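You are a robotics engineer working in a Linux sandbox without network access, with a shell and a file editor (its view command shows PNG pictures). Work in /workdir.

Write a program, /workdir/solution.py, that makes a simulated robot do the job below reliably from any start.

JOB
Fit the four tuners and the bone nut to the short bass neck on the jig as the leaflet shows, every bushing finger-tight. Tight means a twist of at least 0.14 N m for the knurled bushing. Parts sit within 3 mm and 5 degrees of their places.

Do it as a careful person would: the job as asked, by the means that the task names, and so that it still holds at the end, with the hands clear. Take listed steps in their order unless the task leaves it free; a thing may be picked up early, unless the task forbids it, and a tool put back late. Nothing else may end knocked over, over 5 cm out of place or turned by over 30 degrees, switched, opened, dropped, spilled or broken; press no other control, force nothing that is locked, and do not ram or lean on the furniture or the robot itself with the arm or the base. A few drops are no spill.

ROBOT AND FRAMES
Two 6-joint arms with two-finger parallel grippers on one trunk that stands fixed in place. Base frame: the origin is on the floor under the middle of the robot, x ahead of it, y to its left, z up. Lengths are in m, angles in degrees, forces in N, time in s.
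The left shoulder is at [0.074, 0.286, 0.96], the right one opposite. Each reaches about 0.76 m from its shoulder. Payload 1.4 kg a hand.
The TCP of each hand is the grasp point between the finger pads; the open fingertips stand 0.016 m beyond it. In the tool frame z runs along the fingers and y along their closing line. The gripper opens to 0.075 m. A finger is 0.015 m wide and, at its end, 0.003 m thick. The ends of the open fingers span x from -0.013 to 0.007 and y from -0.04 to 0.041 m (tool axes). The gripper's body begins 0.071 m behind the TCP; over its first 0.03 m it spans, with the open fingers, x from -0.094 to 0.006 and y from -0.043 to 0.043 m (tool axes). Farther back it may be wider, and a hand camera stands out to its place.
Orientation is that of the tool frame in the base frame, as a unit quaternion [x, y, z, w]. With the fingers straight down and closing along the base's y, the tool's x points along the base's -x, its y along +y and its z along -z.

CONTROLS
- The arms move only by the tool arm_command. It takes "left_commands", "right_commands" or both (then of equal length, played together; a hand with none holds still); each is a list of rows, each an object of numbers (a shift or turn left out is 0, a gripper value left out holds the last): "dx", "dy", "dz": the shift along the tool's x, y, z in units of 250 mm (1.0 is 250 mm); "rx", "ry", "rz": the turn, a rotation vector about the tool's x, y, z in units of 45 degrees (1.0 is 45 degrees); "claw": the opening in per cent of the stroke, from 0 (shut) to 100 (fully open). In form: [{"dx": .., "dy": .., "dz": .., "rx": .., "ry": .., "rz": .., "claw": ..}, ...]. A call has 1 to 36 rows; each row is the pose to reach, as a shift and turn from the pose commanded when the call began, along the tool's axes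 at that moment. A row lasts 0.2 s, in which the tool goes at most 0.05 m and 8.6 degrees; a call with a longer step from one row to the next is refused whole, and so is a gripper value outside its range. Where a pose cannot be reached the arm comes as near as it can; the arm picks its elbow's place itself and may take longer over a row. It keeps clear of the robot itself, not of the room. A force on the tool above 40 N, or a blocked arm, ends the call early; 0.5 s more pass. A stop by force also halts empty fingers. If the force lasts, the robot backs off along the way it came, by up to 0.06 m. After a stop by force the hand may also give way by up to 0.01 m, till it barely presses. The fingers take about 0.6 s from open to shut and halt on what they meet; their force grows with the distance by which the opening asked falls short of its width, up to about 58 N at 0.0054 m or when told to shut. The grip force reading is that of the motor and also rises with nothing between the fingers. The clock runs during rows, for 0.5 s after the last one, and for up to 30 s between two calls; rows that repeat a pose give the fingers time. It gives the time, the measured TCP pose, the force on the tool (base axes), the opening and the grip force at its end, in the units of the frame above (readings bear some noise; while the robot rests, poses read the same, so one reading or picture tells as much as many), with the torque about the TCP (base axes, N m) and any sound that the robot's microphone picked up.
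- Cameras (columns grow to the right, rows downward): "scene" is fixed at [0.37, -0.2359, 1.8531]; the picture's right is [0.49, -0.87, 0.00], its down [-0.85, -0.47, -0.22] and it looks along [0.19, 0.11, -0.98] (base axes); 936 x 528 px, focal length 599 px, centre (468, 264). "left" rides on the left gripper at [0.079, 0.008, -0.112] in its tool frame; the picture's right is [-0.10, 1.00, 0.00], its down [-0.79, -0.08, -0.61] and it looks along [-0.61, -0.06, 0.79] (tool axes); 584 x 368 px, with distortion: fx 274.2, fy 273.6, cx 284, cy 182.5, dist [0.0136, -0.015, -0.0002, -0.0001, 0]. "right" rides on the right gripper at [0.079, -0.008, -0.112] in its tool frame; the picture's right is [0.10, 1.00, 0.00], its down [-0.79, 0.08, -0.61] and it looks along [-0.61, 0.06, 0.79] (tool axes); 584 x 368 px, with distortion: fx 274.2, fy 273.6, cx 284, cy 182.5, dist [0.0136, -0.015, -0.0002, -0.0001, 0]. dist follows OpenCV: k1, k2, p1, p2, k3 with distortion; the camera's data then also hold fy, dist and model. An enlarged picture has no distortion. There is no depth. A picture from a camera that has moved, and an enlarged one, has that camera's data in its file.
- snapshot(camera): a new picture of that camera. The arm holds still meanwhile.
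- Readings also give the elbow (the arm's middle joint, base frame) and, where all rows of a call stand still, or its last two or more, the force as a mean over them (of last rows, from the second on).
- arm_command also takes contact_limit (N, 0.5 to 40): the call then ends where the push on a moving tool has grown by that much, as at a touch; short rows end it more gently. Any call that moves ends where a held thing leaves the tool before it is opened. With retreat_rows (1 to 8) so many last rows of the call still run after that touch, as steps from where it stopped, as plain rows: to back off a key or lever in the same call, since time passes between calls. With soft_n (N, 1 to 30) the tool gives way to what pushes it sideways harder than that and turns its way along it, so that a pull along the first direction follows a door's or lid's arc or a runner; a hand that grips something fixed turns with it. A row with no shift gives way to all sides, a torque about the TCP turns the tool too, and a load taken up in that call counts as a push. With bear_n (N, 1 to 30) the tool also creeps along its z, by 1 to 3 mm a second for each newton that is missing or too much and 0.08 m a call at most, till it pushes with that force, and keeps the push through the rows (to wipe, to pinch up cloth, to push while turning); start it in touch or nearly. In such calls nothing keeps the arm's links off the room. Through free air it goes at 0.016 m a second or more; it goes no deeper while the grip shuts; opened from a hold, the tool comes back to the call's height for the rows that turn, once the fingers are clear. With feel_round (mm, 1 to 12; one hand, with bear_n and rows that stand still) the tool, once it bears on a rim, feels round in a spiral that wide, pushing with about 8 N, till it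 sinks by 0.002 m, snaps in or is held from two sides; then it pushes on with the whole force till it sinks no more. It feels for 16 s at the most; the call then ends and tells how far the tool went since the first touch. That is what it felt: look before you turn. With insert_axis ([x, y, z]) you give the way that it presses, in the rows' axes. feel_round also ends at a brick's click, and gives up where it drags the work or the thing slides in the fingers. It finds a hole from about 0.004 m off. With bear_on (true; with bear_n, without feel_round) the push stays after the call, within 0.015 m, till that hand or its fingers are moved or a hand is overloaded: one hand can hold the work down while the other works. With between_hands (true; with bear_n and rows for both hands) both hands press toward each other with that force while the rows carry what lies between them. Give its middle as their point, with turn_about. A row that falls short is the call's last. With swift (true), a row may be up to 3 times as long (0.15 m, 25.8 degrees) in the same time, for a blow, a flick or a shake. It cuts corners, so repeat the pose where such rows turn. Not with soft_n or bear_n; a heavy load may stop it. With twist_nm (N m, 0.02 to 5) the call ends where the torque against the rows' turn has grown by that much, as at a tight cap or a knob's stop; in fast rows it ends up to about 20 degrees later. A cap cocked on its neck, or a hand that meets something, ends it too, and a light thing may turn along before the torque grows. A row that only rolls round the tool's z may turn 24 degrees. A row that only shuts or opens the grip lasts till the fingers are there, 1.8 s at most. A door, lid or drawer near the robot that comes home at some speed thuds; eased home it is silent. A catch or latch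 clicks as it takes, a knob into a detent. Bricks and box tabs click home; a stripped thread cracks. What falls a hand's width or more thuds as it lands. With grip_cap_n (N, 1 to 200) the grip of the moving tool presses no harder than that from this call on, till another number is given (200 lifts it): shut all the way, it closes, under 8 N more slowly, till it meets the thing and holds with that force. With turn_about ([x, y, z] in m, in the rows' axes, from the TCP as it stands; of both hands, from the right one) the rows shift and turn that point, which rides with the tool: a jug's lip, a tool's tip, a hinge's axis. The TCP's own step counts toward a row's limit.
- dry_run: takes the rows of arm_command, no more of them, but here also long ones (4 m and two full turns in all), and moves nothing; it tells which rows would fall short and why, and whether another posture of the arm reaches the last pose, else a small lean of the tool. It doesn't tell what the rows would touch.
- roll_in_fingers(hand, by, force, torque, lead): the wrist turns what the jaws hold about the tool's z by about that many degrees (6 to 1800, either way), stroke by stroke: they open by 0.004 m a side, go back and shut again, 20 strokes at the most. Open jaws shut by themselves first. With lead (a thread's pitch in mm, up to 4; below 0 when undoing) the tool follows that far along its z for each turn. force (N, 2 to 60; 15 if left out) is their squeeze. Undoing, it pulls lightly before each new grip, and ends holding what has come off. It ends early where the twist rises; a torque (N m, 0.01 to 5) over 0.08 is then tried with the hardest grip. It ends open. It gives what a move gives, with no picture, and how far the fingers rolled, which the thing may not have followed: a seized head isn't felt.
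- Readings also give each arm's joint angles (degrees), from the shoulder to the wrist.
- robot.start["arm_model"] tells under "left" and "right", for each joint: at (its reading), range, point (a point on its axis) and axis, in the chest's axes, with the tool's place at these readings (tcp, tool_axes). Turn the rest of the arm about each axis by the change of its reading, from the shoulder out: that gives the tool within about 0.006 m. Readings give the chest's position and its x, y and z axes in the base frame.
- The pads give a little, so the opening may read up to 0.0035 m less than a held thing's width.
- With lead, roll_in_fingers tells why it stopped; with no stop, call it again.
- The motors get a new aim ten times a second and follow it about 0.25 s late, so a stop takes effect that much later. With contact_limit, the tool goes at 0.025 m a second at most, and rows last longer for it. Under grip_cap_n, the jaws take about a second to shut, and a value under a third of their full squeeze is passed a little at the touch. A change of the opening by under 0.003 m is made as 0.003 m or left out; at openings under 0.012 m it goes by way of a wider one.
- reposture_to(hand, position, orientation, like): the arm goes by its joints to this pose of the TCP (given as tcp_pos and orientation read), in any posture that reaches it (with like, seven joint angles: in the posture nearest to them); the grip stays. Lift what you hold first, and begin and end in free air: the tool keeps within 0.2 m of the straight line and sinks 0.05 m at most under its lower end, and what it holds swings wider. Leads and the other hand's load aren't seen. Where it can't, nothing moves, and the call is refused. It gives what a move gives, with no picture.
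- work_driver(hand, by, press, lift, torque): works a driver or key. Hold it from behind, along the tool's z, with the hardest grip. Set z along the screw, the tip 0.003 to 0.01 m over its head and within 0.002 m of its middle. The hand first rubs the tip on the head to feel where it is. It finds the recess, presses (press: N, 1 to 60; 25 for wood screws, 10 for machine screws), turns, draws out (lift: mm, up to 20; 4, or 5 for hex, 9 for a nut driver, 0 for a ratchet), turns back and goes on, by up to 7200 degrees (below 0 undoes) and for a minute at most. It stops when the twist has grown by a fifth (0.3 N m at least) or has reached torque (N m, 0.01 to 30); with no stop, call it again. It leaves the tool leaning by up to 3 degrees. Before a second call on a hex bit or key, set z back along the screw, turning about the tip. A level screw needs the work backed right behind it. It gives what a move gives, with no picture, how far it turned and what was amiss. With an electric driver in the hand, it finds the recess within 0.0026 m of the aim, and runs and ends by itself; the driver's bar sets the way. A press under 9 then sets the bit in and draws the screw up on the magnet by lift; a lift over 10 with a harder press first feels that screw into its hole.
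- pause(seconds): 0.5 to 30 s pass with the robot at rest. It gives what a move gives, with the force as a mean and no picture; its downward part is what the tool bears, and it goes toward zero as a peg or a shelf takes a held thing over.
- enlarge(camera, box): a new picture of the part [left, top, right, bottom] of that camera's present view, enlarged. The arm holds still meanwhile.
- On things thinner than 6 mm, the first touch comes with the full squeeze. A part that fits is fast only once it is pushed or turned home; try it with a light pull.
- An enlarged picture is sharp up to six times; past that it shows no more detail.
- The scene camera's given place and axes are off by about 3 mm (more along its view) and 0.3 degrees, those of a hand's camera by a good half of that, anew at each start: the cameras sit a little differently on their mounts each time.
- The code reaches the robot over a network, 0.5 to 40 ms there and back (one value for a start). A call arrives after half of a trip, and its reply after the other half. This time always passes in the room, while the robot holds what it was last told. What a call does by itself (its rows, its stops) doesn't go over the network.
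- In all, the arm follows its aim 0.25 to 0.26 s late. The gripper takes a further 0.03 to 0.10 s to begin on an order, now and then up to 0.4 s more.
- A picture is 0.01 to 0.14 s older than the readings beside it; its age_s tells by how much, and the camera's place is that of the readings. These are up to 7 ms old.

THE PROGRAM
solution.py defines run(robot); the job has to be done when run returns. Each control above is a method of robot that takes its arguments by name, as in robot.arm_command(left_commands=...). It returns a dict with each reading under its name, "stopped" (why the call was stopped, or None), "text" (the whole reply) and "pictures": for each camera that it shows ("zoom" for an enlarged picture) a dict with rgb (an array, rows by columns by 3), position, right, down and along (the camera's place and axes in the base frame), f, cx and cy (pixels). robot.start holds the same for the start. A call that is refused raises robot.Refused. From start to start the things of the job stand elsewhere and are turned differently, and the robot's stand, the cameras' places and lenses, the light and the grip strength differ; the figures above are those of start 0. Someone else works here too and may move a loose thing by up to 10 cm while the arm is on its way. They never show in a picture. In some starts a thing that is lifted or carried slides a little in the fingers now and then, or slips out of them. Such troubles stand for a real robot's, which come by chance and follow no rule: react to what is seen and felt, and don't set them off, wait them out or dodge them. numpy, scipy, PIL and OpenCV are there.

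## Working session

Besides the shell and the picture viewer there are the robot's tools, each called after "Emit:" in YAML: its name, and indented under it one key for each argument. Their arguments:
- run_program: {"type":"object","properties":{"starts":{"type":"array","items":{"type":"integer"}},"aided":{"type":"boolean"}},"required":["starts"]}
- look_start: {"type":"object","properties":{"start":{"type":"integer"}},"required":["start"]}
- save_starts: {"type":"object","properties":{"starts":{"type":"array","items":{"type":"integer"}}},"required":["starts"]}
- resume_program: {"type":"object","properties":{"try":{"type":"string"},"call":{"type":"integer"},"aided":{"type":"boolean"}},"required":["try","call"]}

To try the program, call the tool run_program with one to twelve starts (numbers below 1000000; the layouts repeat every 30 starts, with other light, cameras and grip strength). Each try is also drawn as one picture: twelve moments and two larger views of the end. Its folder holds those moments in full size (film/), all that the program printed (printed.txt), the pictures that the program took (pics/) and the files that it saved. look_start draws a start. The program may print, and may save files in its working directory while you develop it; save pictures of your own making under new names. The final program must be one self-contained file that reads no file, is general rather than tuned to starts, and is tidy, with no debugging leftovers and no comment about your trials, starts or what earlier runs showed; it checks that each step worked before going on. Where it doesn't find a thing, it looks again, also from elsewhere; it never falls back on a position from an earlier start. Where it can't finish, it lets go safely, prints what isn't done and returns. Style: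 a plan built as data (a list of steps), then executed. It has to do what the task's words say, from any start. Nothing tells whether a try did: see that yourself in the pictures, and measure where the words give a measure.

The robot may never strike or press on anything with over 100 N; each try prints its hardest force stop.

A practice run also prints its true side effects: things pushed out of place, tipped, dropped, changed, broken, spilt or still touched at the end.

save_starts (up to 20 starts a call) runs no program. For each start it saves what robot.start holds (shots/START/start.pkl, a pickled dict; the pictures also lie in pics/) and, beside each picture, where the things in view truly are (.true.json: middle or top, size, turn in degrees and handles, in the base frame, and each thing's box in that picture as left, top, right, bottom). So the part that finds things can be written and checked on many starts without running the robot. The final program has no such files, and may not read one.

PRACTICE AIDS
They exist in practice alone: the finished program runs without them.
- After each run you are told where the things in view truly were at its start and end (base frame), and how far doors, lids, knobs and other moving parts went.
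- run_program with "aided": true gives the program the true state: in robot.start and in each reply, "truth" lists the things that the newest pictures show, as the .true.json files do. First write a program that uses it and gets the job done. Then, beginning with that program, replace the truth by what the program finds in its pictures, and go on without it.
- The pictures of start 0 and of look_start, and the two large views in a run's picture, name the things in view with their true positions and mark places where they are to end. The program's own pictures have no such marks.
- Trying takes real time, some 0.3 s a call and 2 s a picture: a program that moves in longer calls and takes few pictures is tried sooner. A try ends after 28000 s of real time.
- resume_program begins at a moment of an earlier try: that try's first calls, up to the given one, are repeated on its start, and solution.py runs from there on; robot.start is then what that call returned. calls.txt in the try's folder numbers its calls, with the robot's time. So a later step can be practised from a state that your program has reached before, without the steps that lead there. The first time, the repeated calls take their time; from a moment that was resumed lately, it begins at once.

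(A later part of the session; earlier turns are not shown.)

```bash
cd /workdir; cat src/70_rings.py src/90_plan.py dev/dbg.py dev/e11.py
```

```text
# ---------------------------------------------------------------- washers, bushings and the nut

KNURL, TIGHT = HOLDS["bushing"][0], 0.14


def thread_on(cell, kind, index, lift):
    """Takes a ring, lowers it over a post to that far above its seat and lets it go."""
    goal = shift(z=lift) @ seat(cell, kind, index)
    arm, leg = fetch(cell, kind, goal)
    tips, threads = (BENCH + height * MM - goal[2, 3] for height in (TIPS, THREADS))
    insert(cell, arm, leg, tips, 0.006, spread(0.9, 3.5, 2.5, 4))
    arm.rise(-over_goal(arm, leg) - 0.002)
    if not has_sunk(cell, arm, leg, threads + 0.004):
        raise Setback(f"the {kind} does not go down its post")
    leave_fitted(cell, leg, index, 0.03)


def fit_washer(cell, index):
    thread_on(cell, "washer", index, 0.005)


def fit_bushing(cell, index):
    thread_on(cell, "bushing", index, 0)


def sweep(cell, arm, bushing):
    """The lean and the headings of the widest clockwise swing round a bushing; it has to begin at ease."""
    costs = np.roll(Planner(cell, bushing).costs(arm, bushing.pose, KNURL, KNURL.release), len(YAWS) // 2, 0)
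    swings = [(0, 0, 0, 0)]
    for (lean, *_), column in zip(KNURL.grips, costs.T):
        for free, run in itertools.groupby(zip(YAWS[::-1] - 180, column[::-1]), lambda entry: entry[1] < 3.5):
            run = np.array(list(itertools.dropwhile(lambda entry: entry[1] > 2.7, run)))
            if free and len(run):
                swings.append((len(run) - run[:, 1].mean(), lean, run[0, 0], run[-1, 0]))
    return max(swings)


class Spanner:
    """Turns a bushing stroke by stroke, with the leaning hand swinging round the post."""

    SHORT = 5

    def __init__(self, cell, index):
        self.cell, self.bushing, self.trim = cell, cell.fitted["bushing", index], np.zeros(3)
        self.home = seat(cell, "washer", index) @ shift(z=WASHER_THICK * MM)
        swings = {arm: sweep(cell, arm, self.bushing) for arm in cell.arms}
        self.arm = max(swings, key=swings.get)
        _, lean, first, last = swings[self.arm]
        self.angle = first - last
        if self.angle < 30:
            raise Setback("no arm has room to turn the bushing")
        self.grips = [pinch(yaw, lean, KNURL.corners[0]) for yaw in np.linspace(first, last, int(self.angle / 7.2) + 2)]

    @property
    def height(self):
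        """How high the bushing stands over the washer."""
        return self.bushing.place[2] - self.home[2, 3]

    def look(self):
        anchors = [thing for thing in self.cell.fitted.values() if thing is not self.bushing]
        view = self.cell.look(self.arm, anchors)
        others = anchors + hand_parts(self.arm.pose(), self.arm.width) + [GROUND]
        guesses = [Thing("bushing", shift(z=z) @ self.home) for z in np.arange(0, 0.0075, MM)]
        fits = {guess: Fit([view], [guess], others, guess.place, spread(0.6, 2, 0.3, 0), (3, 1.5)) for guess in guesses}
        best = max(fits, key=lambda guess: fits[guess].quality)
        if fits[best].quality > 0.35:
            self.bushing.pose = shift(z=best.moved(fits[best].move).place[2] - self.home[2, 3]) @ self.home

    def swing(self, grips, trim=(0, 0, 0), **options):
        self.arm.follow([self.arm.solve(shift(*trim) @ self.bushing.pose @ grip) for grip in grips], **options)

    def straddle(self):
        """Lowers the open fingers round the bushing, in the middle of the swing."""
        arm, grip = self.arm, self.grips[len(self.grips) // 2]
        self.cell.take_turn(arm)
        self.cell.travel(arm, arm.lifted(arm.solve(self.bushing.pose @ grip), 0.028), width=KNURL.release * MM)
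        self.look()
        arm.settle(shift(z=0.028) @ self.bushing.pose @ grip, spread(2.5, 10, 2, 3))
        arm.rise(apply(self.bushing.pose @ grip, PAD)[2] + 0.002 - apply(arm.pose(), PAD)[2])

    def swing_back(self):
        """Opens and goes back to the first grip; each miss there trims the swings that follow."""
        turns = [np.linalg.norm(gap(self.bushing.pose @ grip, self.arm.pose())[3:]) for grip in self.grips]
        grips = self.grips[max(np.argmin(turns) - 1, 0)::-1]
        for _ in range(5):
            self.swing(grips, self.trim, width=KNURL.release * MM, wait=2)
            self.look()
            miss = self.arm.miss(self.bushing.pose @ self.grips[0], PAD)[0][:3]
            near = np.abs(miss).max() < 0.003
            self.trim = np.clip(self.trim + (0.4 if near else 0.8) * miss, -0.01, 0.01)
            if near:
                return
            grips = self.grips[1:3] + self.grips[3::-1]
        raise Setback("the fingers do not get round the bushing")

    def stroke(self, force, length=None):
        """Swings clockwise with that grip; tells the twist felt at the end, or None if the fingers came off."""
        self.swing_back()
        width = (KNURL.width - 7 if force else KNURL.release) * MM
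        try:
            self.swing(self.grips[1:length], width=width, wait=3, grip_cap_n=force or KNURL.force)
        except Halt:
            return None
        if force and self.arm.width < (KNURL.width - 3.5) * MM:
            return None
        return self.arm.moment[2] + np.cross(self.arm.pose()[:3, 3] - self.bushing.place, self.arm.force)[2]

    def is_tight(self, idle):
        """Short strokes with the hardest grip, till the bushing has twice borne the twist or runs freely."""
        twists = []
        while len(twists) < 8:
            twist = self.stroke(200, self.SHORT)
            twists.append(0.6 * TIGHT if twist is None else twist - idle)
            if sum(twist > 1.2 * TIGHT for twist in twists) == 2 or max(twists) < 0.5 * TIGHT:
                break
        return sum(twist > 1.2 * TIGHT for twist in twists) == 2


def tighten(cell, index):
    """Runs a bushing down with long, light strokes and makes it tight with short, hard ones."""
    spanner = Spanner(cell, index)
    spanner.straddle()
    idle, tight = spanner.stroke(0, spanner.SHORT) or 0.0, False
    for _ in range(6 + int(3000 / spanner.angle)):
        free = spanner.stroke(KNURL.force) is not None
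        spanner.bushing.pose = shift(z=-min(spanner.angle / 360 * MM, max(spanner.height, 0))) @ spanner.bushing.pose
        tight = (spanner.height < 0.3 * MM or not free) and spanner.is_tight(idle)
        if tight:
            break
    spanner.arm.fingers(KNURL.release * MM)
    spanner.arm.rise(0.028)
    spanner.arm.find_aim()
    spanner.look()
    if not tight or spanner.height > 1.2 * MM:
        raise Setback("the bushing is not tight on its washer")


def fit_nut(cell, index):
    depth, tolerance = (FRETBOARD - SLOT_FLOOR) * MM, np.array([1.0 * MM, 0.4 * MM, 3.5 * MM, 2 * DEG, 2 * DEG, DEG])
    arm, leg = fetch(cell, "nut", seat(cell, "nut", index))
    insert(cell, arm, leg, depth, depth, tolerance, NUT_GROPING)
    leave_fitted(cell, leg, index, 0.02)
# ---------------------------------------------------------------- the plan

Step = collections.namedtuple("Step", "name action index fits")
POSTS = range(4)
PLAN = ([Step(f"tuner {i + 1} in its pocket", fit_tuner, i, "tuner") for i in POSTS]
        + [Step("the neck over the posts", fit_neck, 0, "neck")]
        + [Step(f"washer {i + 1} on its post", fit_washer, i, "washer") for i in POSTS]
        + [step for i in POSTS for step in (Step(f"bushing {i + 1} on its post", fit_bushing, i, "bushing"),
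                                            Step(f"bushing {i + 1} tight", tighten, i, None))]
        + [Step("the nut in its slot", fit_nut, 0, "nut")])
TRIES = 6


def stand_down(cell, arm):
    """Frees a hand after a setback: what it still holds goes back where it came from."""
    if arm.aim is not None and arm.holding():
        set_down(cell, arm, arm.taken_from)
    elif arm.aim is not None and np.abs(arm.q - FOLDED).max() > 5:
        let_go(arm, min(arm.width / MM + 12, STROKE / MM))
        withdraw(arm)
    if arm.aim is not None:
        arm.find_aim()
    cell.park(arm)


def take_stock(cell, step):
    """Frees the hands and looks for everything anew, first in the seat that the step is to fill."""
    for arm in cell.arms:
        stand_down(cell, arm)
    cell.loose = []
    if cell.fitted and step.fits:
        check_seat(cell, step.fits, step.index)
    cell.survey()


def carry_out(cell, step):
    """Does a step, and tries again after a setback."""
    for attempt in range(TRIES):
        try:
            if attempt or not cell.fitted:
                take_stock(cell, step)
            if (step.fits, step.index) not in cell.fitted:
                step.action(cell, step.index)
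            return True
        except (Setback, cell.robot.Refused) as trouble:
            print(f"{step.name}: {trouble}")
    return False


def run(robot):
    cell = Cell(robot)
    left = list(itertools.dropwhile(lambda step: carry_out(cell, step), PLAN))
    for arm in cell.arms:
        with contextlib.suppress(Setback, robot.Refused):
            stand_down(cell, arm)
    print("Not done: " + "; ".join(step.name for step in left) if left else "The job is done.")
import pickle, time, copy, os, traceback
np.set_printoptions(linewidth=200, suppress=True, precision=1)
LOG = []
class Spy:
    def __init__(s, robot):
        s.r, s.n, s.t, s.truth, s.start, s.Refused, s.last = robot, 0, 0.0, None, robot.start, robot.Refused, robot.start
    def __getattr__(s, name):
        def call(**k):
            s.n += 1
            r = getattr(s.r, name)(**k)
            if "time_s" in r: s.t = r["time_s"]; s.last = r
            if r.get("truth"): s.truth = r["truth"]
            t = r.get("text", "")
            if r.get("stopped") or "sound" in t.lower() or "heard" in t.lower():
                P("  !", r.get("stopped"), [l for l in t.split("\n") if "sound" in l.lower() or "heard" in l.lower()])
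            return r
        return call
SPY = None
def P(*a):
    print("[%d %.0fs]" % (SPY.n, SPY.t), *a, flush=True, file=OUT)
OUT = None
def six(g): return np.r_[g[:3] / MM, g[3:] / DEG]
def pack(view):
    return dict(jpg=cv2.imencode(".jpg", view.rgb, [1, 95])[1], pose=view.pose.copy(), focal=view.focal, centre=view.centre, bend=view.bend)
def state(cell):
    ids = {id(t): k for k, t in cell.fitted.items()}
    return dict(loose=[(t.kind, t.pose.copy()) for t in cell.loose], fitted={k: t.pose.copy() for k, t in cell.fitted.items()},
        walls=[(t.kind, t.pose.copy()) for t in cell.walls],
        arms=[dict({k: copy.deepcopy(v) for k, v in a.__dict__.items() if k not in ("robot", "held")}, held=a.held and a.held.kind) for a in cell.arms])
def restore(cell, st):
    cell.loose = [Thing(*t) for t in st["loose"]]; cell.walls = [Thing(*t) for t in st["walls"]]
    cell.fitted = {k: Thing(k[0], p) for k, p in st["fitted"].items()}
    for a, d in zip(cell.arms, st["arms"]):
        a.__dict__.update(copy.deepcopy(d)); a.adrift = d.get("adrift", False)
        if a.held: a.held = Thing(a.held, a.pose() @ a.grip)
def note(cell, tag, arm=None, view=None, **k):
    LOG.append(dict(tag=tag, n=SPY.n, t=SPY.t, arm=arm and arm.name, view=view and pack(view), state=state(cell), truth=SPY.truth, **k))
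SENDS = []
def dump(): pickle.dump(LOG, open("log.pkl", "wb")); pickle.dump(SENDS, open("sends.pkl", "wb"))
_send = Arm.send
def send(self, aims, width=None, hold=2, pace=1.0, **k):
    import sys
    d = dict(n=SPY.n + 1, side=self.side, q0=self.q.copy(), r0=self.reading.copy(), aim0=self.aim.copy(), aims=np.array(aims), load=self.load, held=self.held and self.held.kind, by=[sys._getframe(i).f_code.co_name for i in (1, 2, 3)], bias=self.bias.copy(), pace=pace, hold=hold)
    try: _send(self, aims, width, hold, pace, **k)
    except Halt:
        P("  HALT", SPY.last["text"].replace("\n", " | ")[:int(os.environ.get("HL", 260))]); raise
    SENDS.append(dict(d, q1=self.q.copy(), r1=self.reading.copy(), t=SPY.t, width=self.width, force=SPY.last[self.name + "_ft_force"], moment=SPY.last[self.name + "_moment"]))
Arm.send = send
def resume(robot, table):
    """table: [(run, call)]; picks the entry whose joint readings match the start."""
    cell = begin(robot)
    if os.getcwd().startswith("/tmp/mock"): return None
    import glob
    best = None
    for run, n in table:
        L = pickle.load(open(glob.glob("/workdir/runs/%s*/log.pkl" % run)[0], "rb")); e = [e for e in L if e["n"] == n][-1]
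        d = max(np.abs(d["reading"] - a.reading).max() for d, a in zip(e["state"]["arms"], cell.arms)) + abs(e["t"] - robot.start["time_s"])
        if best is None or d < best[0]: best = d, run, n, e
    d, run, n, e = best
    restore(cell, e.get("after", e["state"])); SPY.n = n
    for a in cell.arms: a.read(robot.start)
    cell.scene = View(robot.snapshot(camera="scene")["pictures"]["scene"]); SPY.n += 1
    P("resumed", run, n, "off %.2f" % d); return cell
_look, _refit, _close_up, _settle, _learn = Cell.look, Cell.refit, Cell.close_up, Arm.settle, Arm.learn
_Fit = Fit.__init__
LASTFIT = []
def fit_init(self, *a, **k):
    _Fit(self, *a, **k); LASTFIT[:] = [self]
Fit.__init__ = fit_init
def look(self, arm, *a, **k):
    before, t0, hv = arm.pose() , time.process_time(), self.hand_view
    seen = []
    self.hand_view = lambda arm: seen.append(hv(arm)) or seen[0]
    try:
        view = _look(self, arm, *a, **k)
    finally:
        del self.hand_view
        f = LASTFIT[0]
        P("look", arm.name[0], six(gap(arm.pose(), before)), "q %.2f n %d cpu %.1f" % (f.quality, f.count, time.process_time() - t0), "el %.0f/%.0f c %.0f" % (arm.reading[2], arm.q[2], (arm.errors[TOOL_SHIFT] - arm.offset_slope @ arm.errors[:6])[0] / MM))
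        note(self, "look", arm, seen[0])
    return view
def refit(self, arm, views, things, *a, **k):
    thing = things[0]; before = thing.pose
    q = _refit(self, arm, views, things, *a, **k)
    P(" refit", thing.kind, six(gap(thing.pose, before)), "q %.2f n %d" % (q, LASTFIT[0].count), "at", (apply(inverse(self.jig.pose), thing.place)) / MM)
    if LOG and LOG[-1]["n"] == SPY.n: LOG[-1]["after"] = state(self)
    return q
def close_up(self, place):
    view = _close_up(self, place); note(self, "zoom", None, view); return view
def settle(self, target, tolerance, point=PAD, hover=None, tries=TRIMS):
    m = self.miss(target, point, hover)[0]
    n = _settle(self, target, tolerance, point, hover, tries)
    P(" settle", six(m), *(("->", six(self.miss(target, point, hover)[0]), n, "steps", "FAILED" * (n == tries)) if n else ()))
    return n
Cell.look, Cell.refit, Cell.close_up, Arm.settle = look, refit, close_up, settle
def begin(robot):
    global SPY, OUT
    SPY = Spy(robot); OUT = None if os.getcwd().startswith("/tmp/mock") else open("log.txt", "w")
    return Cell(SPY)
_leg, _fingers, _press = Planner.leg, Arm.fingers, Arm.press
def leg(self, goal):
    t0 = time.process_time(); l = _leg(self, goal)
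    def d(T): return "%.0f,%.0f y%.0f l%.0f" % (T[0, 3] / MM, T[1, 3] / MM, np.arctan2(-T[0, 1], T[1, 1]) / DEG, 180 - slant(T))
    P("LEG", self.part.kind, l.arm.name, d(self.part.pose @ l.grip), "->", d(l.goal @ l.grip), "w", l.hold.width, "tilt", l.tilt, "last" if l.last else "stage", "cost %.1f cpu %.1f" % (l.cost, time.process_time() - t0))
    return l
def fingers(self, width, *a, **k):
    self.mock_width = MOCKW[0]
    _fingers(self, width, *a, **k); P(" fingers %.1f -> %.1f  %.0f N" % (width / MM, self.width / MM, SPY.last[self.name + "_grip_force"]))
def press(arm, *a, **k):
    b = arm.pose(); _press(arm, *a, **k); P(" press", six(gap(arm.pose(), b)), "of %.1f" % (a[0] / MM), "F", SPY.last[arm.name + "_ft_force"], "part", arm.held and (arm.held.place - [0, 0, BENCH]) / MM)
MOCKW = [0]
_take = take
def take(cell, part, leg):
    MOCKW[0] = leg.hold.width * MM
    return _take(cell, part, leg)
Planner.leg, Arm.fingers, Arm.press = leg, fingers, press

_neck_leg = neck_leg
def neck_leg(cell, neck, goal):
    t0 = time.process_time(); l = _neck_leg(cell, neck, goal); g = l.grip; MOCKW[0] = l.hold.width * MM
    P("LEG neck", l.arm.name, "y %.0f cant %.0f lean %.0f roll %d width %.1f cost %.1f cpu %.1f" % (apply(g, PAD)[1] / MM, np.arctan2(g[0, 2], -g[2, 2]) / DEG, np.arcsin(g[1, 2]) / DEG, l.tilt, l.hold.width, l.cost, time.process_time() - t0))
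    return l
_inspect_neck = inspect_neck
def inspect_neck(cell, arm, *a):
    h = _inspect_neck(cell, arm, *a)
    seat = cell.jig.pose @ shift(z=CORK_TOP * MM) @ shift(*HEAD_MIDDLE)
    P("  head", six(gap(arm.held.pose @ shift(*HEAD_MIDDLE), seat)), "w %.1f" % (arm.width / MM), "F", SPY.last[arm.name + "_ft_force"], "lag", arm.aim - arm.reading)
    return h

_stroke, _straddle, _back = Spanner.stroke, Spanner.straddle, Spanner.swing_back
def straddle(self):
    MOCKW[0] = self.arm.mock_width = 0.02
    g = self.grips
    P("SWEEP", self.arm.name, "lean %.0f yaw %.0f..%.0f" % (180 - slant(g[0]), *[np.arctan2(-T[0, 1], T[1, 1]) / DEG for T in (g[0], g[-1])]))
    _straddle(self)
def swing_back(self):
    n = SPY.n; _back(self); self.m0 = six(self.arm.miss(self.bushing.pose @ self.grips[0], PAD)[0])[:3], (SPY.n - n) // 2
def stroke(self, force, length=None):
    arm = self.arm
    r = _stroke(self, force, length)
    P("STROKE f%d" % force, "short" if length else "long", "w %.1f" % (arm.width / MM), "start", *self.m0, "trim", self.trim / MM, "end", six(arm.miss(self.bushing.pose @ self.grips[:length][-1], PAD)[0])[:3], "h %.1f" % (self.height / MM), "twist", r and "%.2f" % r)
    if os.getcwd().startswith("/tmp/mock") and force == 200 and self.height < 1e-4: return 0.3
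    return r
Spanner.stroke, Spanner.straddle, Spanner.swing_back = stroke, straddle, swing_back
_carry_out, _survey, _run = carry_out, Cell.survey, run
def print(*a, flush=False, file=None):
    import builtins
    if file is None and OUT is not None: P("PRINT", *a)
    builtins.print(*a, flush=flush, file=file)
def carry_out(cell, step):
    P("STEP", step.name); note(cell, "step", step=step.name)
    r = _carry_out(cell, step); dump(); return r
def survey(self):
    try: _survey(self)
    finally: P("SURVEY", collections.Counter(t.kind for t in self.loose).most_common())
Cell.survey = survey
_panorama = Cell.panorama
def panorama(self):
    v = _panorama(self); note(self, "panorama", None, v); return v
Cell.panorama = panorama
_cs, _acc = check_seat, accept
def check_seat(cell, kind, index):
    r = _cs(cell, kind, index); P("ABOVE", kind, r, "q %.2f n %d" % (LASTFIT[0].quality, LASTFIT[0].count)); return r
def accept(cell, part, index):
    g = six(gap(part.pose, seat(cell, part.kind, index))); r = _acc(cell, part, index); P(" accept", part.kind, g, r); return r
def run_from(cell, first=0, last=None, skip=()):
    try:
        left = list(itertools.dropwhile(lambda step: carry_out(cell, step), [s for s in PLAN[first:last] if s.action not in skip]))
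        for arm in cell.arms:
            with contextlib.suppress(Setback, SPY.Refused): stand_down(cell, arm)
        P("LEFT", [s.name for s in left]); note(cell, "end")
    except Exception:
        traceback.print_exc()
    dump()
def run(robot):
    run_from(begin(robot))
def run(robot):
    run_from(begin(robot), skip=(tighten,))
```

```bash
cd /workdir; cat src/30_arm.py
```

```text
# ---------------------------------------------------------------- the arms (joints in degrees)

UPPER_ARM, FOREARM, CRANK, WRIST, HAND, TCP_OFFSET = 0.264, 0.2522, 13.76, 0.0739, 0.1664, 0.044
LEAST_BEND, BEND = 10, np.array([0, -0.49, 1, -0.51, 0, 0])
LIMITS = np.array([[-148, -88, CRANK + LEAST_BEND, -88, 2, -118], [173, 118, 175, 88, 178, 118]])
FOLDED = np.array([-80.0, -20, 115, 70, 90, 0])
STIFFNESS = np.array([80.0, 80, 80, 10, 10, 10]) * DEG
BACKLASH = np.array([0.11, 0.06, 0.01, 0.02, 0.09, 0.05])
SCATTER = np.array([0.12, 0.22, 0.4, 0.25, 0.15, 0.14])
MOST_BIAS = np.array([0.15, 0.25, 0, 0.3, 0.15, 0.15])
LEAST_STEP = np.array([0.15, 0.45, 0.5, 0.2, 0.15, 0.15])
JOINT_SETS = [np.flatnonzero(chosen) for chosen in itertools.product((0, 1), repeat=6)][1:]
TRIMS = 14
STROKE = 0.075
PAD = np.array([2.0, 0.0, 10.3]) * MM
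NO_LOAD = (0.0, (0, 0, 0))
DOWN = np.eye(6)[1]

# An arm that rests further than this behind its aim counts as blocked.  Under a heavy load, the
# joints that are to stay are therefore left to their friction.
MOST_LEAD, EASED = np.array([0.06, 9 * DEG]), np.array([0, 0.7, 0.7, 0.7, 0, 0])

# What the filter learns: joint offsets, the shoulder's pose, two link lengths, the give of three
# joints under gravity, a rest that holds only near the present posture, and a shift of the tool.
ERROR_START = np.r_[np.zeros(6), 2 * MM, 0, -3 * MM, 0, -0.7 * DEG, 0, 0, 0, 0.06, 0, 0.24, np.zeros(9)]
ERROR_SPREAD = np.r_[0.6, 0.8, 0.6, 3.2, 1.6, 2.2, spread(6, 2, 0.35, 0.15), MM, MM,
                     0.04, 0.1, 0.2, spread(0.8, 0.8, 0.17, 0.17), 3.5 * MM, 1.5 * MM, 2 * MM]
LOCAL, TOOL_SHIFT = slice(17, 23), slice(23, 26)
UPRIGHT = np.array([0.0, 30, 90, 60, 90, 0])


def shoulder(side):
    return np.array([0.06, -0.3 * side, 0.96])


def chain(side, q, longer=(0.0, 0.0)):
    """The tool's pose, and each joint's axis with a point on it; side is 1 for the right arm."""
    swing = shift(*shoulder(side)) @ turn("z", side * q[0])
    pitches = np.array([q[1], q[1] + q[2] - CRANK, q[1] + q[2] + q[3]]) * DEG
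    lengths = np.array([UPPER_ARM + longer[0], FOREARM + longer[1], WRIST])
    local = np.zeros((6, 3))
    local[2:5, 0], local[2:5, 2] = (lengths * np.sin(pitches)).cumsum(), (lengths * np.cos(pitches)).cumsum()
    local[1:, 0] += 0.02
    local[5] = local[4]
    wrist = swing @ shift(*local[4]) @ turn("y", pitches[2] / DEG) @ turn("x", side * (q[4] - 90))
    axes = np.array([(0, 0, side), *[swing[:3, 1]] * 3, side * wrist[:3, 0], side * wrist[:3, 2]])
    return wrist @ turn("z", side * q[5]) @ shift(TCP_OFFSET, 0, HAND), axes, apply(swing, local)


def joints_for(side, pose):
    """The joint angles for a pose of the tool; the elbow comes out straight where it is too far."""
    wrist = apply(pose, (-TCP_OFFSET, 0, -HAND)) - shoulder(side)
    swing = np.arctan2(wrist[1], wrist[0]) / DEG
    local = turn("z", -swing) @ pose
    across, pitch = np.arcsin(np.clip(-local[1, 2], -1, 1)), np.arctan2(local[0, 2], local[2, 2]) % (2 * np.pi)
    roll = heading(turn("x", -across / DEG) @ turn("y", -pitch / DEG) @ local)
    out, up = np.hypot(*wrist[:2]) - 0.02 - WRIST * np.sin(pitch), wrist[2] - WRIST * np.cos(pitch)
    bend = np.arccos(np.clip((out ** 2 + up ** 2 - UPPER_ARM ** 2 - FOREARM ** 2)
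                             / (2 * UPPER_ARM * FOREARM), -1, 1))
    lift = np.arctan2(out, up) - np.arctan2(FOREARM * np.sin(bend), UPPER_ARM + FOREARM * np.cos(bend))
    return np.array([side * swing, lift / DEG, bend / DEG + CRANK, (pitch - lift - bend) / DEG - CRANK,
                     side * across / DEG + 90, side * roll])


def jacobian(side, q, point=(0, 0, 0)):
    """The shift of a point that rides with the tool, and the tool's turn, for one degree of each joint."""
    tool, axes, points = chain(side, q)
    return np.vstack([np.cross(axes, apply(tool, point) - points).T, axes.T]) * DEG


def damped(slope, miss, damping):
    """The damped least-squares step that makes up for a miss."""
    return slope.T @ np.linalg.solve(slope @ slope.T + damping ** 2 * np.eye(len(miss)), miss)


def gravity(side, q, load=NO_LOAD):
    """The torques on the joints from the arm's own weight, and from a load (kg, place in tool axes)."""
    tool, axes, points = chain(side, q)
    places = np.vstack([points[2:5], apply(tool, [(-0.041, 0, -0.11), load[1]])])
    lever = places[:, None] - points
    torques = 9.81 * (axes[:, 1] * lever[..., 0] - axes[:, 0] * lever[..., 1])
    carried = np.arange(6) <= np.array([[1], [2], [3], [5]])
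    return np.array([1.1, 0.68, 0.22, 1.0]) @ (torques[:4] * carried), load[0] * torques[4]


def room(q):
    """How many degrees the joints keep from their limits."""
    return min((q - LIMITS[0]).min(), (LIMITS[1] - q).min())


class Arm:
    """One arm: where it truly is, and moves that allow for its friction.

    aim holds what the joints were last told; after a halt that is known only roughly, and the arm
    is adrift.  q holds their readings plus the nudge, and is what postures are planned in.
    pose() gives the hand's place among the things, as learned from pictures.
    """

    def __init__(self, robot, name):
        self.robot, self.name, self.side = robot, name, 1 if name == "right" else -1
        self.errors, self.doubt = ERROR_START.copy(), np.diag(ERROR_SPREAD ** 2)
        self.q = self.reading = self.aim = self.mount = self.held = self.grip = self.taken_from = self.held_width = None
        self.play, self.bias, self.bias_doubt = np.zeros(6), np.zeros(6), np.full(6, 0.01)
        self.load, self.adrift, self.offset_slope = NO_LOAD, True, jacobian(self.side, UPRIGHT)[:3]
        self.read(robot.start)
        self.last_seen_at = self.q

    def read(self, reply):
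        rounded = np.delete(reply[self.name + "_joint angles"], 2)
        miss = reply[self.name + "_tcp_pos"] - chain(self.side, rounded)[0][:3, 3]
        self.reading = rounded + damped(jacobian(self.side, rounded)[:3], miss, 0.0035)
        q = self.reading + self.nudge(self.reading)
        if self.q is not None:
            step = q - self.q
            self.play = np.clip(self.play - step * (np.abs(step) > 0.07), -BACKLASH, BACKLASH)
        self.q, self.width = q, reply[self.name + "_grip_width"]
        self.force, self.moment = (np.array(reply[self.name + key]) for key in ("_ft_force", "_moment"))
        if self.held:
            self.held.pose = self.pose() @ self.grip

    # ---- where the hand is

    def nudge(self, reading, errors=None):
        """How far the joints stand from a reading, so that their offsets hardly shift an upright tool.

        It grows as the elbow straightens, and follows the reading by about a degree a row.
        """
        errors = self.errors if errors is None else errors
        twist = np.r_[errors[TOOL_SHIFT] - self.offset_slope @ errors[:6], 0, 0, 0]
        return damped(jacobian(self.side, reading), twist, 0.01 * DEG)

    def lost_bend(self, q):
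        """The square of the least bend that the nudge leaves the elbow; below zero where it straightens it."""
        return 4 * self.nudge(q)[2] * (q[2] - CRANK)

    def reachable(self, q):
        """The posture within the joints' limits; where the elbow would be too straight, the hand falls short."""
        for _ in range(3):
            q = q + max(CRANK + np.sqrt(LEAST_BEND ** 2 + max(self.lost_bend(q), 0)) - q[2], 0) * BEND
        return np.clip(q, *LIMITS)

    def reading_for(self, q):
        reading = q = self.reachable(q)
        for _ in range(3):
            elbow = (q[2] + CRANK + np.sqrt(max((q[2] - CRANK) ** 2 - self.lost_bend(reading), 0))) / 2
            reading = q - self.nudge(reading + (elbow - reading[2]) * BEND)
        return reading

    def pose(self, q=None, errors=None):
        if q is None:
            q = self.q if errors is None else self.reading + self.nudge(self.reading, errors)
        errors = self.errors if errors is None else errors
        bent = q + errors[:6] + self.play
        bent[1:4] += errors[14:17] * sum(gravity(self.side, q, self.load))[1:4]
        tool = motion(errors[6:12], shoulder(self.side)) @ chain(self.side, bent, errors[12:14])[0]
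        return motion(errors[LOCAL], tool[:3, 3]) @ tool

    def solve(self, pose, rounds=3):
        """The posture in which the hand is at that pose."""
        q = joints_for(self.side, pose)
        for _ in range(rounds):
            q = joints_for(self.side, chain(self.side, q)[0] @ inverse(self.pose(q)) @ pose)
        return q

    def eye(self):
        """The camera's pose, how it depends on the errors, and its covariance."""
        fade = np.ones(len(self.errors))
        fade[LOCAL] = np.exp(-np.sqrt(np.sum((self.q - self.last_seen_at) ** 2) + 9) / 50)
        self.last_seen_at = self.q
        self.errors = ERROR_START + fade * (self.errors - ERROR_START)
        self.doubt = self.doubt * np.outer(fade, fade) + np.diag((1 - fade ** 2) * ERROR_SPREAD ** 2)
        eye = self.pose() @ self.mount
        slope = np.stack([gap(self.pose(errors=self.errors + 0.01 * step) @ self.mount, eye) / (0.01 * step.sum())
                          for step in np.diag(ERROR_SPREAD)], 1)
        return eye, slope, slope @ self.doubt @ slope.T

    def learn(self, slope, miss, information):
        """Takes in how far the camera was found from where it was thought to be."""
        noise = slope @ self.doubt @ slope.T + np.diag(spread(0.25, 0.25, 0.05, 0.05) ** 2)
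        gain = self.doubt @ slope.T @ information @ np.linalg.inv(noise @ information + np.eye(6))
        self.errors = self.errors + gain @ miss
        self.doubt = self.doubt - gain @ slope @ self.doubt
        self.q = self.reading + self.nudge(self.reading)
        if self.held:
            self.held.pose = self.pose() @ self.grip

    def hold(self, part, mass, middle=(0, 0, 0)):
        """Notes that the fingers have shut on a part, which has brought it to their middle."""
        self.held, self.grip = part, inverse(self.pose()) @ part.pose
        self.taken_from, self.held_width = part.pose, self.width
        self.grip[1, 3] -= apply(self.grip, middle)[1]
        self.load = (mass, apply(self.grip, middle))
        part.pose = self.pose() @ self.grip

    def holding(self):
        return self.held is not None and abs(self.width - self.held_width) < min(0.5 * self.held_width, 0.005)

    @property
    def laden(self):
        return self.load[0] > 0.2

    # ---- moves

    def lead(self, q, way):
        """How far the joints' aim has to lead so that they come to rest at q, each going that way or not at all."""
        own, load = gravity(self.side, q, self.load)
        torque, way = np.abs(own + load), np.where(way == 0, EASED * self.laden, way)
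        ahead = np.array([0.22, 0.25, 0.6, 0.42, 0.6, 0.5]) + np.array([0, 0.085, 0, 0.42, 0.4, 0]) * torque
        behind = np.array([0.22, 0.0, 0.82, 0.35, 0.6, 0.5]) + np.array([0, 0.148, 0, 0.62, 0.4, 0]) * torque
        return self.bias - load / STIFFNESS + (ahead - behind) / 2 + way * (ahead + behind) / 2

    def aim_for(self, q, way):
        return self.reading_for(q) + self.lead(q, way)

    def rows_between(self, start, end, pace):
        """The tool's poses from one aim to another, close enough for a row each and for the nudge to keep up."""
        count = 1
        while True:
            aims = np.linspace(start, end, count + 1)
            poses = [chain(self.side, aim)[0] for aim in aims]
            gaps = np.array([gap(b, a) for a, b in zip(poses, poses[1:])]).reshape(-1, 2, 3)
            nudges = np.abs(np.diff([[*self.nudge(aim), 100 / (aim[2] - CRANK)] for aim in aims], axis=0))
            excess = max((np.linalg.norm(gaps, axis=2) / (0.049, 8.4 * DEG)).max() / pace,
                         (nudges[:, :6].max(1) + nudges[:, 6]).max() / 1.1)
            if excess < 1:
                return poses[1:]
            count = int(count * excess) + 1

    def send(self, aims, width=None, hold=2, pace=1.0, wait=0, **options):
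        """Goes through the aims, in as many rows as the limits of a row ask for."""
        poses, last = [chain(self.side, self.aim)[0]] * (1 + wait), self.aim
        for aim in aims:
            aim = np.clip(aim, *LIMITS)
            poses, last = poses + self.rows_between(last, aim, pace), aim
        poses += poses[-1:] * hold
        self.aim = last
        for first in range(0, len(poses) - 1, 36):
            rows = []
            for pose in poses[first + 1:first + 37]:
                twist = gap(inverse(poses[first]) @ pose, np.eye(4)) / np.repeat([0.25, 45 * DEG], 3)
                rows.append(dict(zip(("dx", "dy", "dz", "rx", "ry", "rz"), twist.tolist())))
                if width is not None:
                    rows[-1]["claw"] = float(np.clip(100 * width / STROKE, 0, 100))
            reply = self.robot.arm_command(**{self.name + "_commands": rows}, **options)
            self.read(reply)
            if reply["stopped"]:
                self.aim, self.adrift = self.reading, True
                raise Halt(f"the {self.name} arm was stopped: {reply['stopped']}")

    def reposture(self, q):
        """Goes to a posture by the robot's own means, after which its aim is known again."""
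        tool = chain(self.side, q)[0]
        self.read(self.robot.reposture_to(
            hand=self.name, position=tool[:3, 3].tolist(), like=np.insert(q, 2, 0).tolist(),
            orientation=Rotation.from_matrix(tool[:3, :3]).as_quat().tolist()))
        self.aim, self.adrift = np.array(q, float), False

    def find_aim(self):
        """Ends being adrift; the hand has to be in free air."""
        if self.adrift:
            self.reposture(np.clip(self.aim_for(self.q, 0), LIMITS[0] + 1, LIMITS[1] - 1))

    def aims_along(self, path):
        aims = []
        for start, end in zip([self.q] + list(path), path):
            way = np.sign(end - start) * (np.abs(end - start) > 0.12)
            if np.abs(end - start).max() > 12:
                aims.append(self.aim_for(start + (end - start) * 3 / np.abs(end - start).max(), way))
            if way.any():
                pieces = int(abs(end[2] - start[2]) / 25) + 1
                aims += [self.aim_for(q, way) for q in np.linspace(start, end, pieces + 1)[1:]]
        return aims

    def follow(self, path, **options):
        """Goes through the postures of a path."""
        aims = self.aims_along(path)
        self.send(aims + (aims[-1:] + [self.aim_for(path[-1], 0)]) * self.laden, **options)

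    def line(self, target, pace=0.4, **options):
        """Goes straight to a pose."""
        start = self.pose()
        way = gap(target, start)
        count = int(max(np.linalg.norm(way[:3]) / 0.015, np.linalg.norm(way[3:]) / (6 * DEG))) + 1
        self.follow([self.solve(motion(way * share, start[:3, 3]) @ start)
                     for share in np.arange(1, count + 1) / count], pace=pace, **options)

    def lifted(self, q, height, joints=(1, 3)):
        """The posture with the pads that much higher, by the shoulder and the wrist alone."""
        q, goal = np.array(q, float), apply(chain(self.side, q)[0], PAD) + (0, 0, height)
        rows = slice(2 if len(joints) == 1 else 0, 3)
        for _ in range(3):
            miss = goal - apply(chain(self.side, q)[0], PAD)
            q[list(joints)] += np.linalg.lstsq(jacobian(self.side, q, PAD)[rows, joints], miss[rows], rcond=None)[0]
        return q

    def rise(self, height, **options):
        """Goes straight up or down, while the joints that land least exactly stay stuck."""
        count = int(abs(height) / 0.012) + 1
        self.follow([self.lifted(self.q, height * (i + 1) / count) for i in range(count)], **options)

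    def press(self, depth, push=0.0):
        """Lowers the hand by the shoulder alone, which then pushes as if to go further by push."""
        self.send([self.aim_for(self.q, 0)] + [self.aim_for(self.lifted(self.q, -share * (depth + push), (1,)), DOWN)
                                               for share in np.linspace(0, 1, 5)])

    def bear(self, push):
        """After a move down, has the shoulder push as if to go further by that much."""
        self.send([self.aim + self.lifted(self.q, -push, (1,)) - self.q])

    def step(self, change):
        """Turns some joints a little and leaves the others stuck."""
        way, start = np.sign(change), self.q
        goal = start + (self.play + change + way * BACKLASH) * np.abs(way)
        lead = self.lead(goal, way)
        further = way * (way * (self.aim - self.reading - (goal - start + lead)) + 0.18).clip(0)
        expected = self.reading_for(goal) + further
        self.send([expected + lead])
        moved = way * (self.q - start) > 0.1
        gain = moved * self.bias_doubt / (self.bias_doubt + SCATTER ** 2)
        self.bias = (self.bias + gain * (expected - self.reading).clip(-1, 1)).clip(-MOST_BIAS, MOST_BIAS)
        self.bias_doubt = (1 - gain) * self.bias_doubt + 0.02 * SCATTER ** 2

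    def miss(self, target, point, hover=None):
        """How far a point of the hand is from its target, and how the joints change that.

        With hover, the hand should stand that much higher, on the arc along which press() goes.
        """
        miss, slope = gap(target @ shift(*point), self.pose() @ shift(*point)), jacobian(self.side, self.q, point)
        if hover is None:
            return miss, slope
        shear = np.eye(6)
        shear[:, 2] = -slope[:, 1] / slope[2, 1]
        shear[2, 2] = 1
        return shear @ miss + hover * np.eye(6)[2], shear @ slope

    def overreach(self, change):
        """How much a step would leave the laden arm too far behind its aim."""
        if not self.laden:
            return 0.0
        lag = jacobian(self.side, self.q) @ self.lead(self.q, np.sign(change))
        return max((np.linalg.norm(lag.reshape(2, 3), axis=1) / MOST_LEAD).max() - 1, 0) ** 2

    def settle(self, target, tolerance, point=PAD, hover=None, tries=TRIMS):
        """Trims the hand's pose, by the joints that land most exactly and ever less strictly.

        It tells how many steps that took.
        """
        for steps in range(tries):
            miss, slope = self.miss(target, point, hover)
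            miss, slope = miss / tolerance, slope / tolerance[:, None]
            if np.abs(miss).max() < max(1, 0.7 + 0.1 * steps):
                return steps
            options = []
            for joints in JOINT_SETS:
                some, change = slope[:, joints], np.zeros(6)
                change[joints] = damped(some, miss, 0.14)
                change[joints] = np.copysign(np.abs(change).clip(LEAST_STEP, 6), change)[joints]
                rest = np.abs(miss - slope @ change)
                cost = 4 * np.sum((rest - 0.5).clip(0) ** 2) + 0.3 * rest @ rest + 2000 * self.overreach(change)
                options.append((cost + 0.15 * np.sum((some * SCATTER[joints]) ** 2), change))
            self.step(min(options, key=lambda option: option[0])[1])
        return tries

    def fingers(self, width, hold=3, **options):
        self.send([self.aim], width, hold, **options)
```

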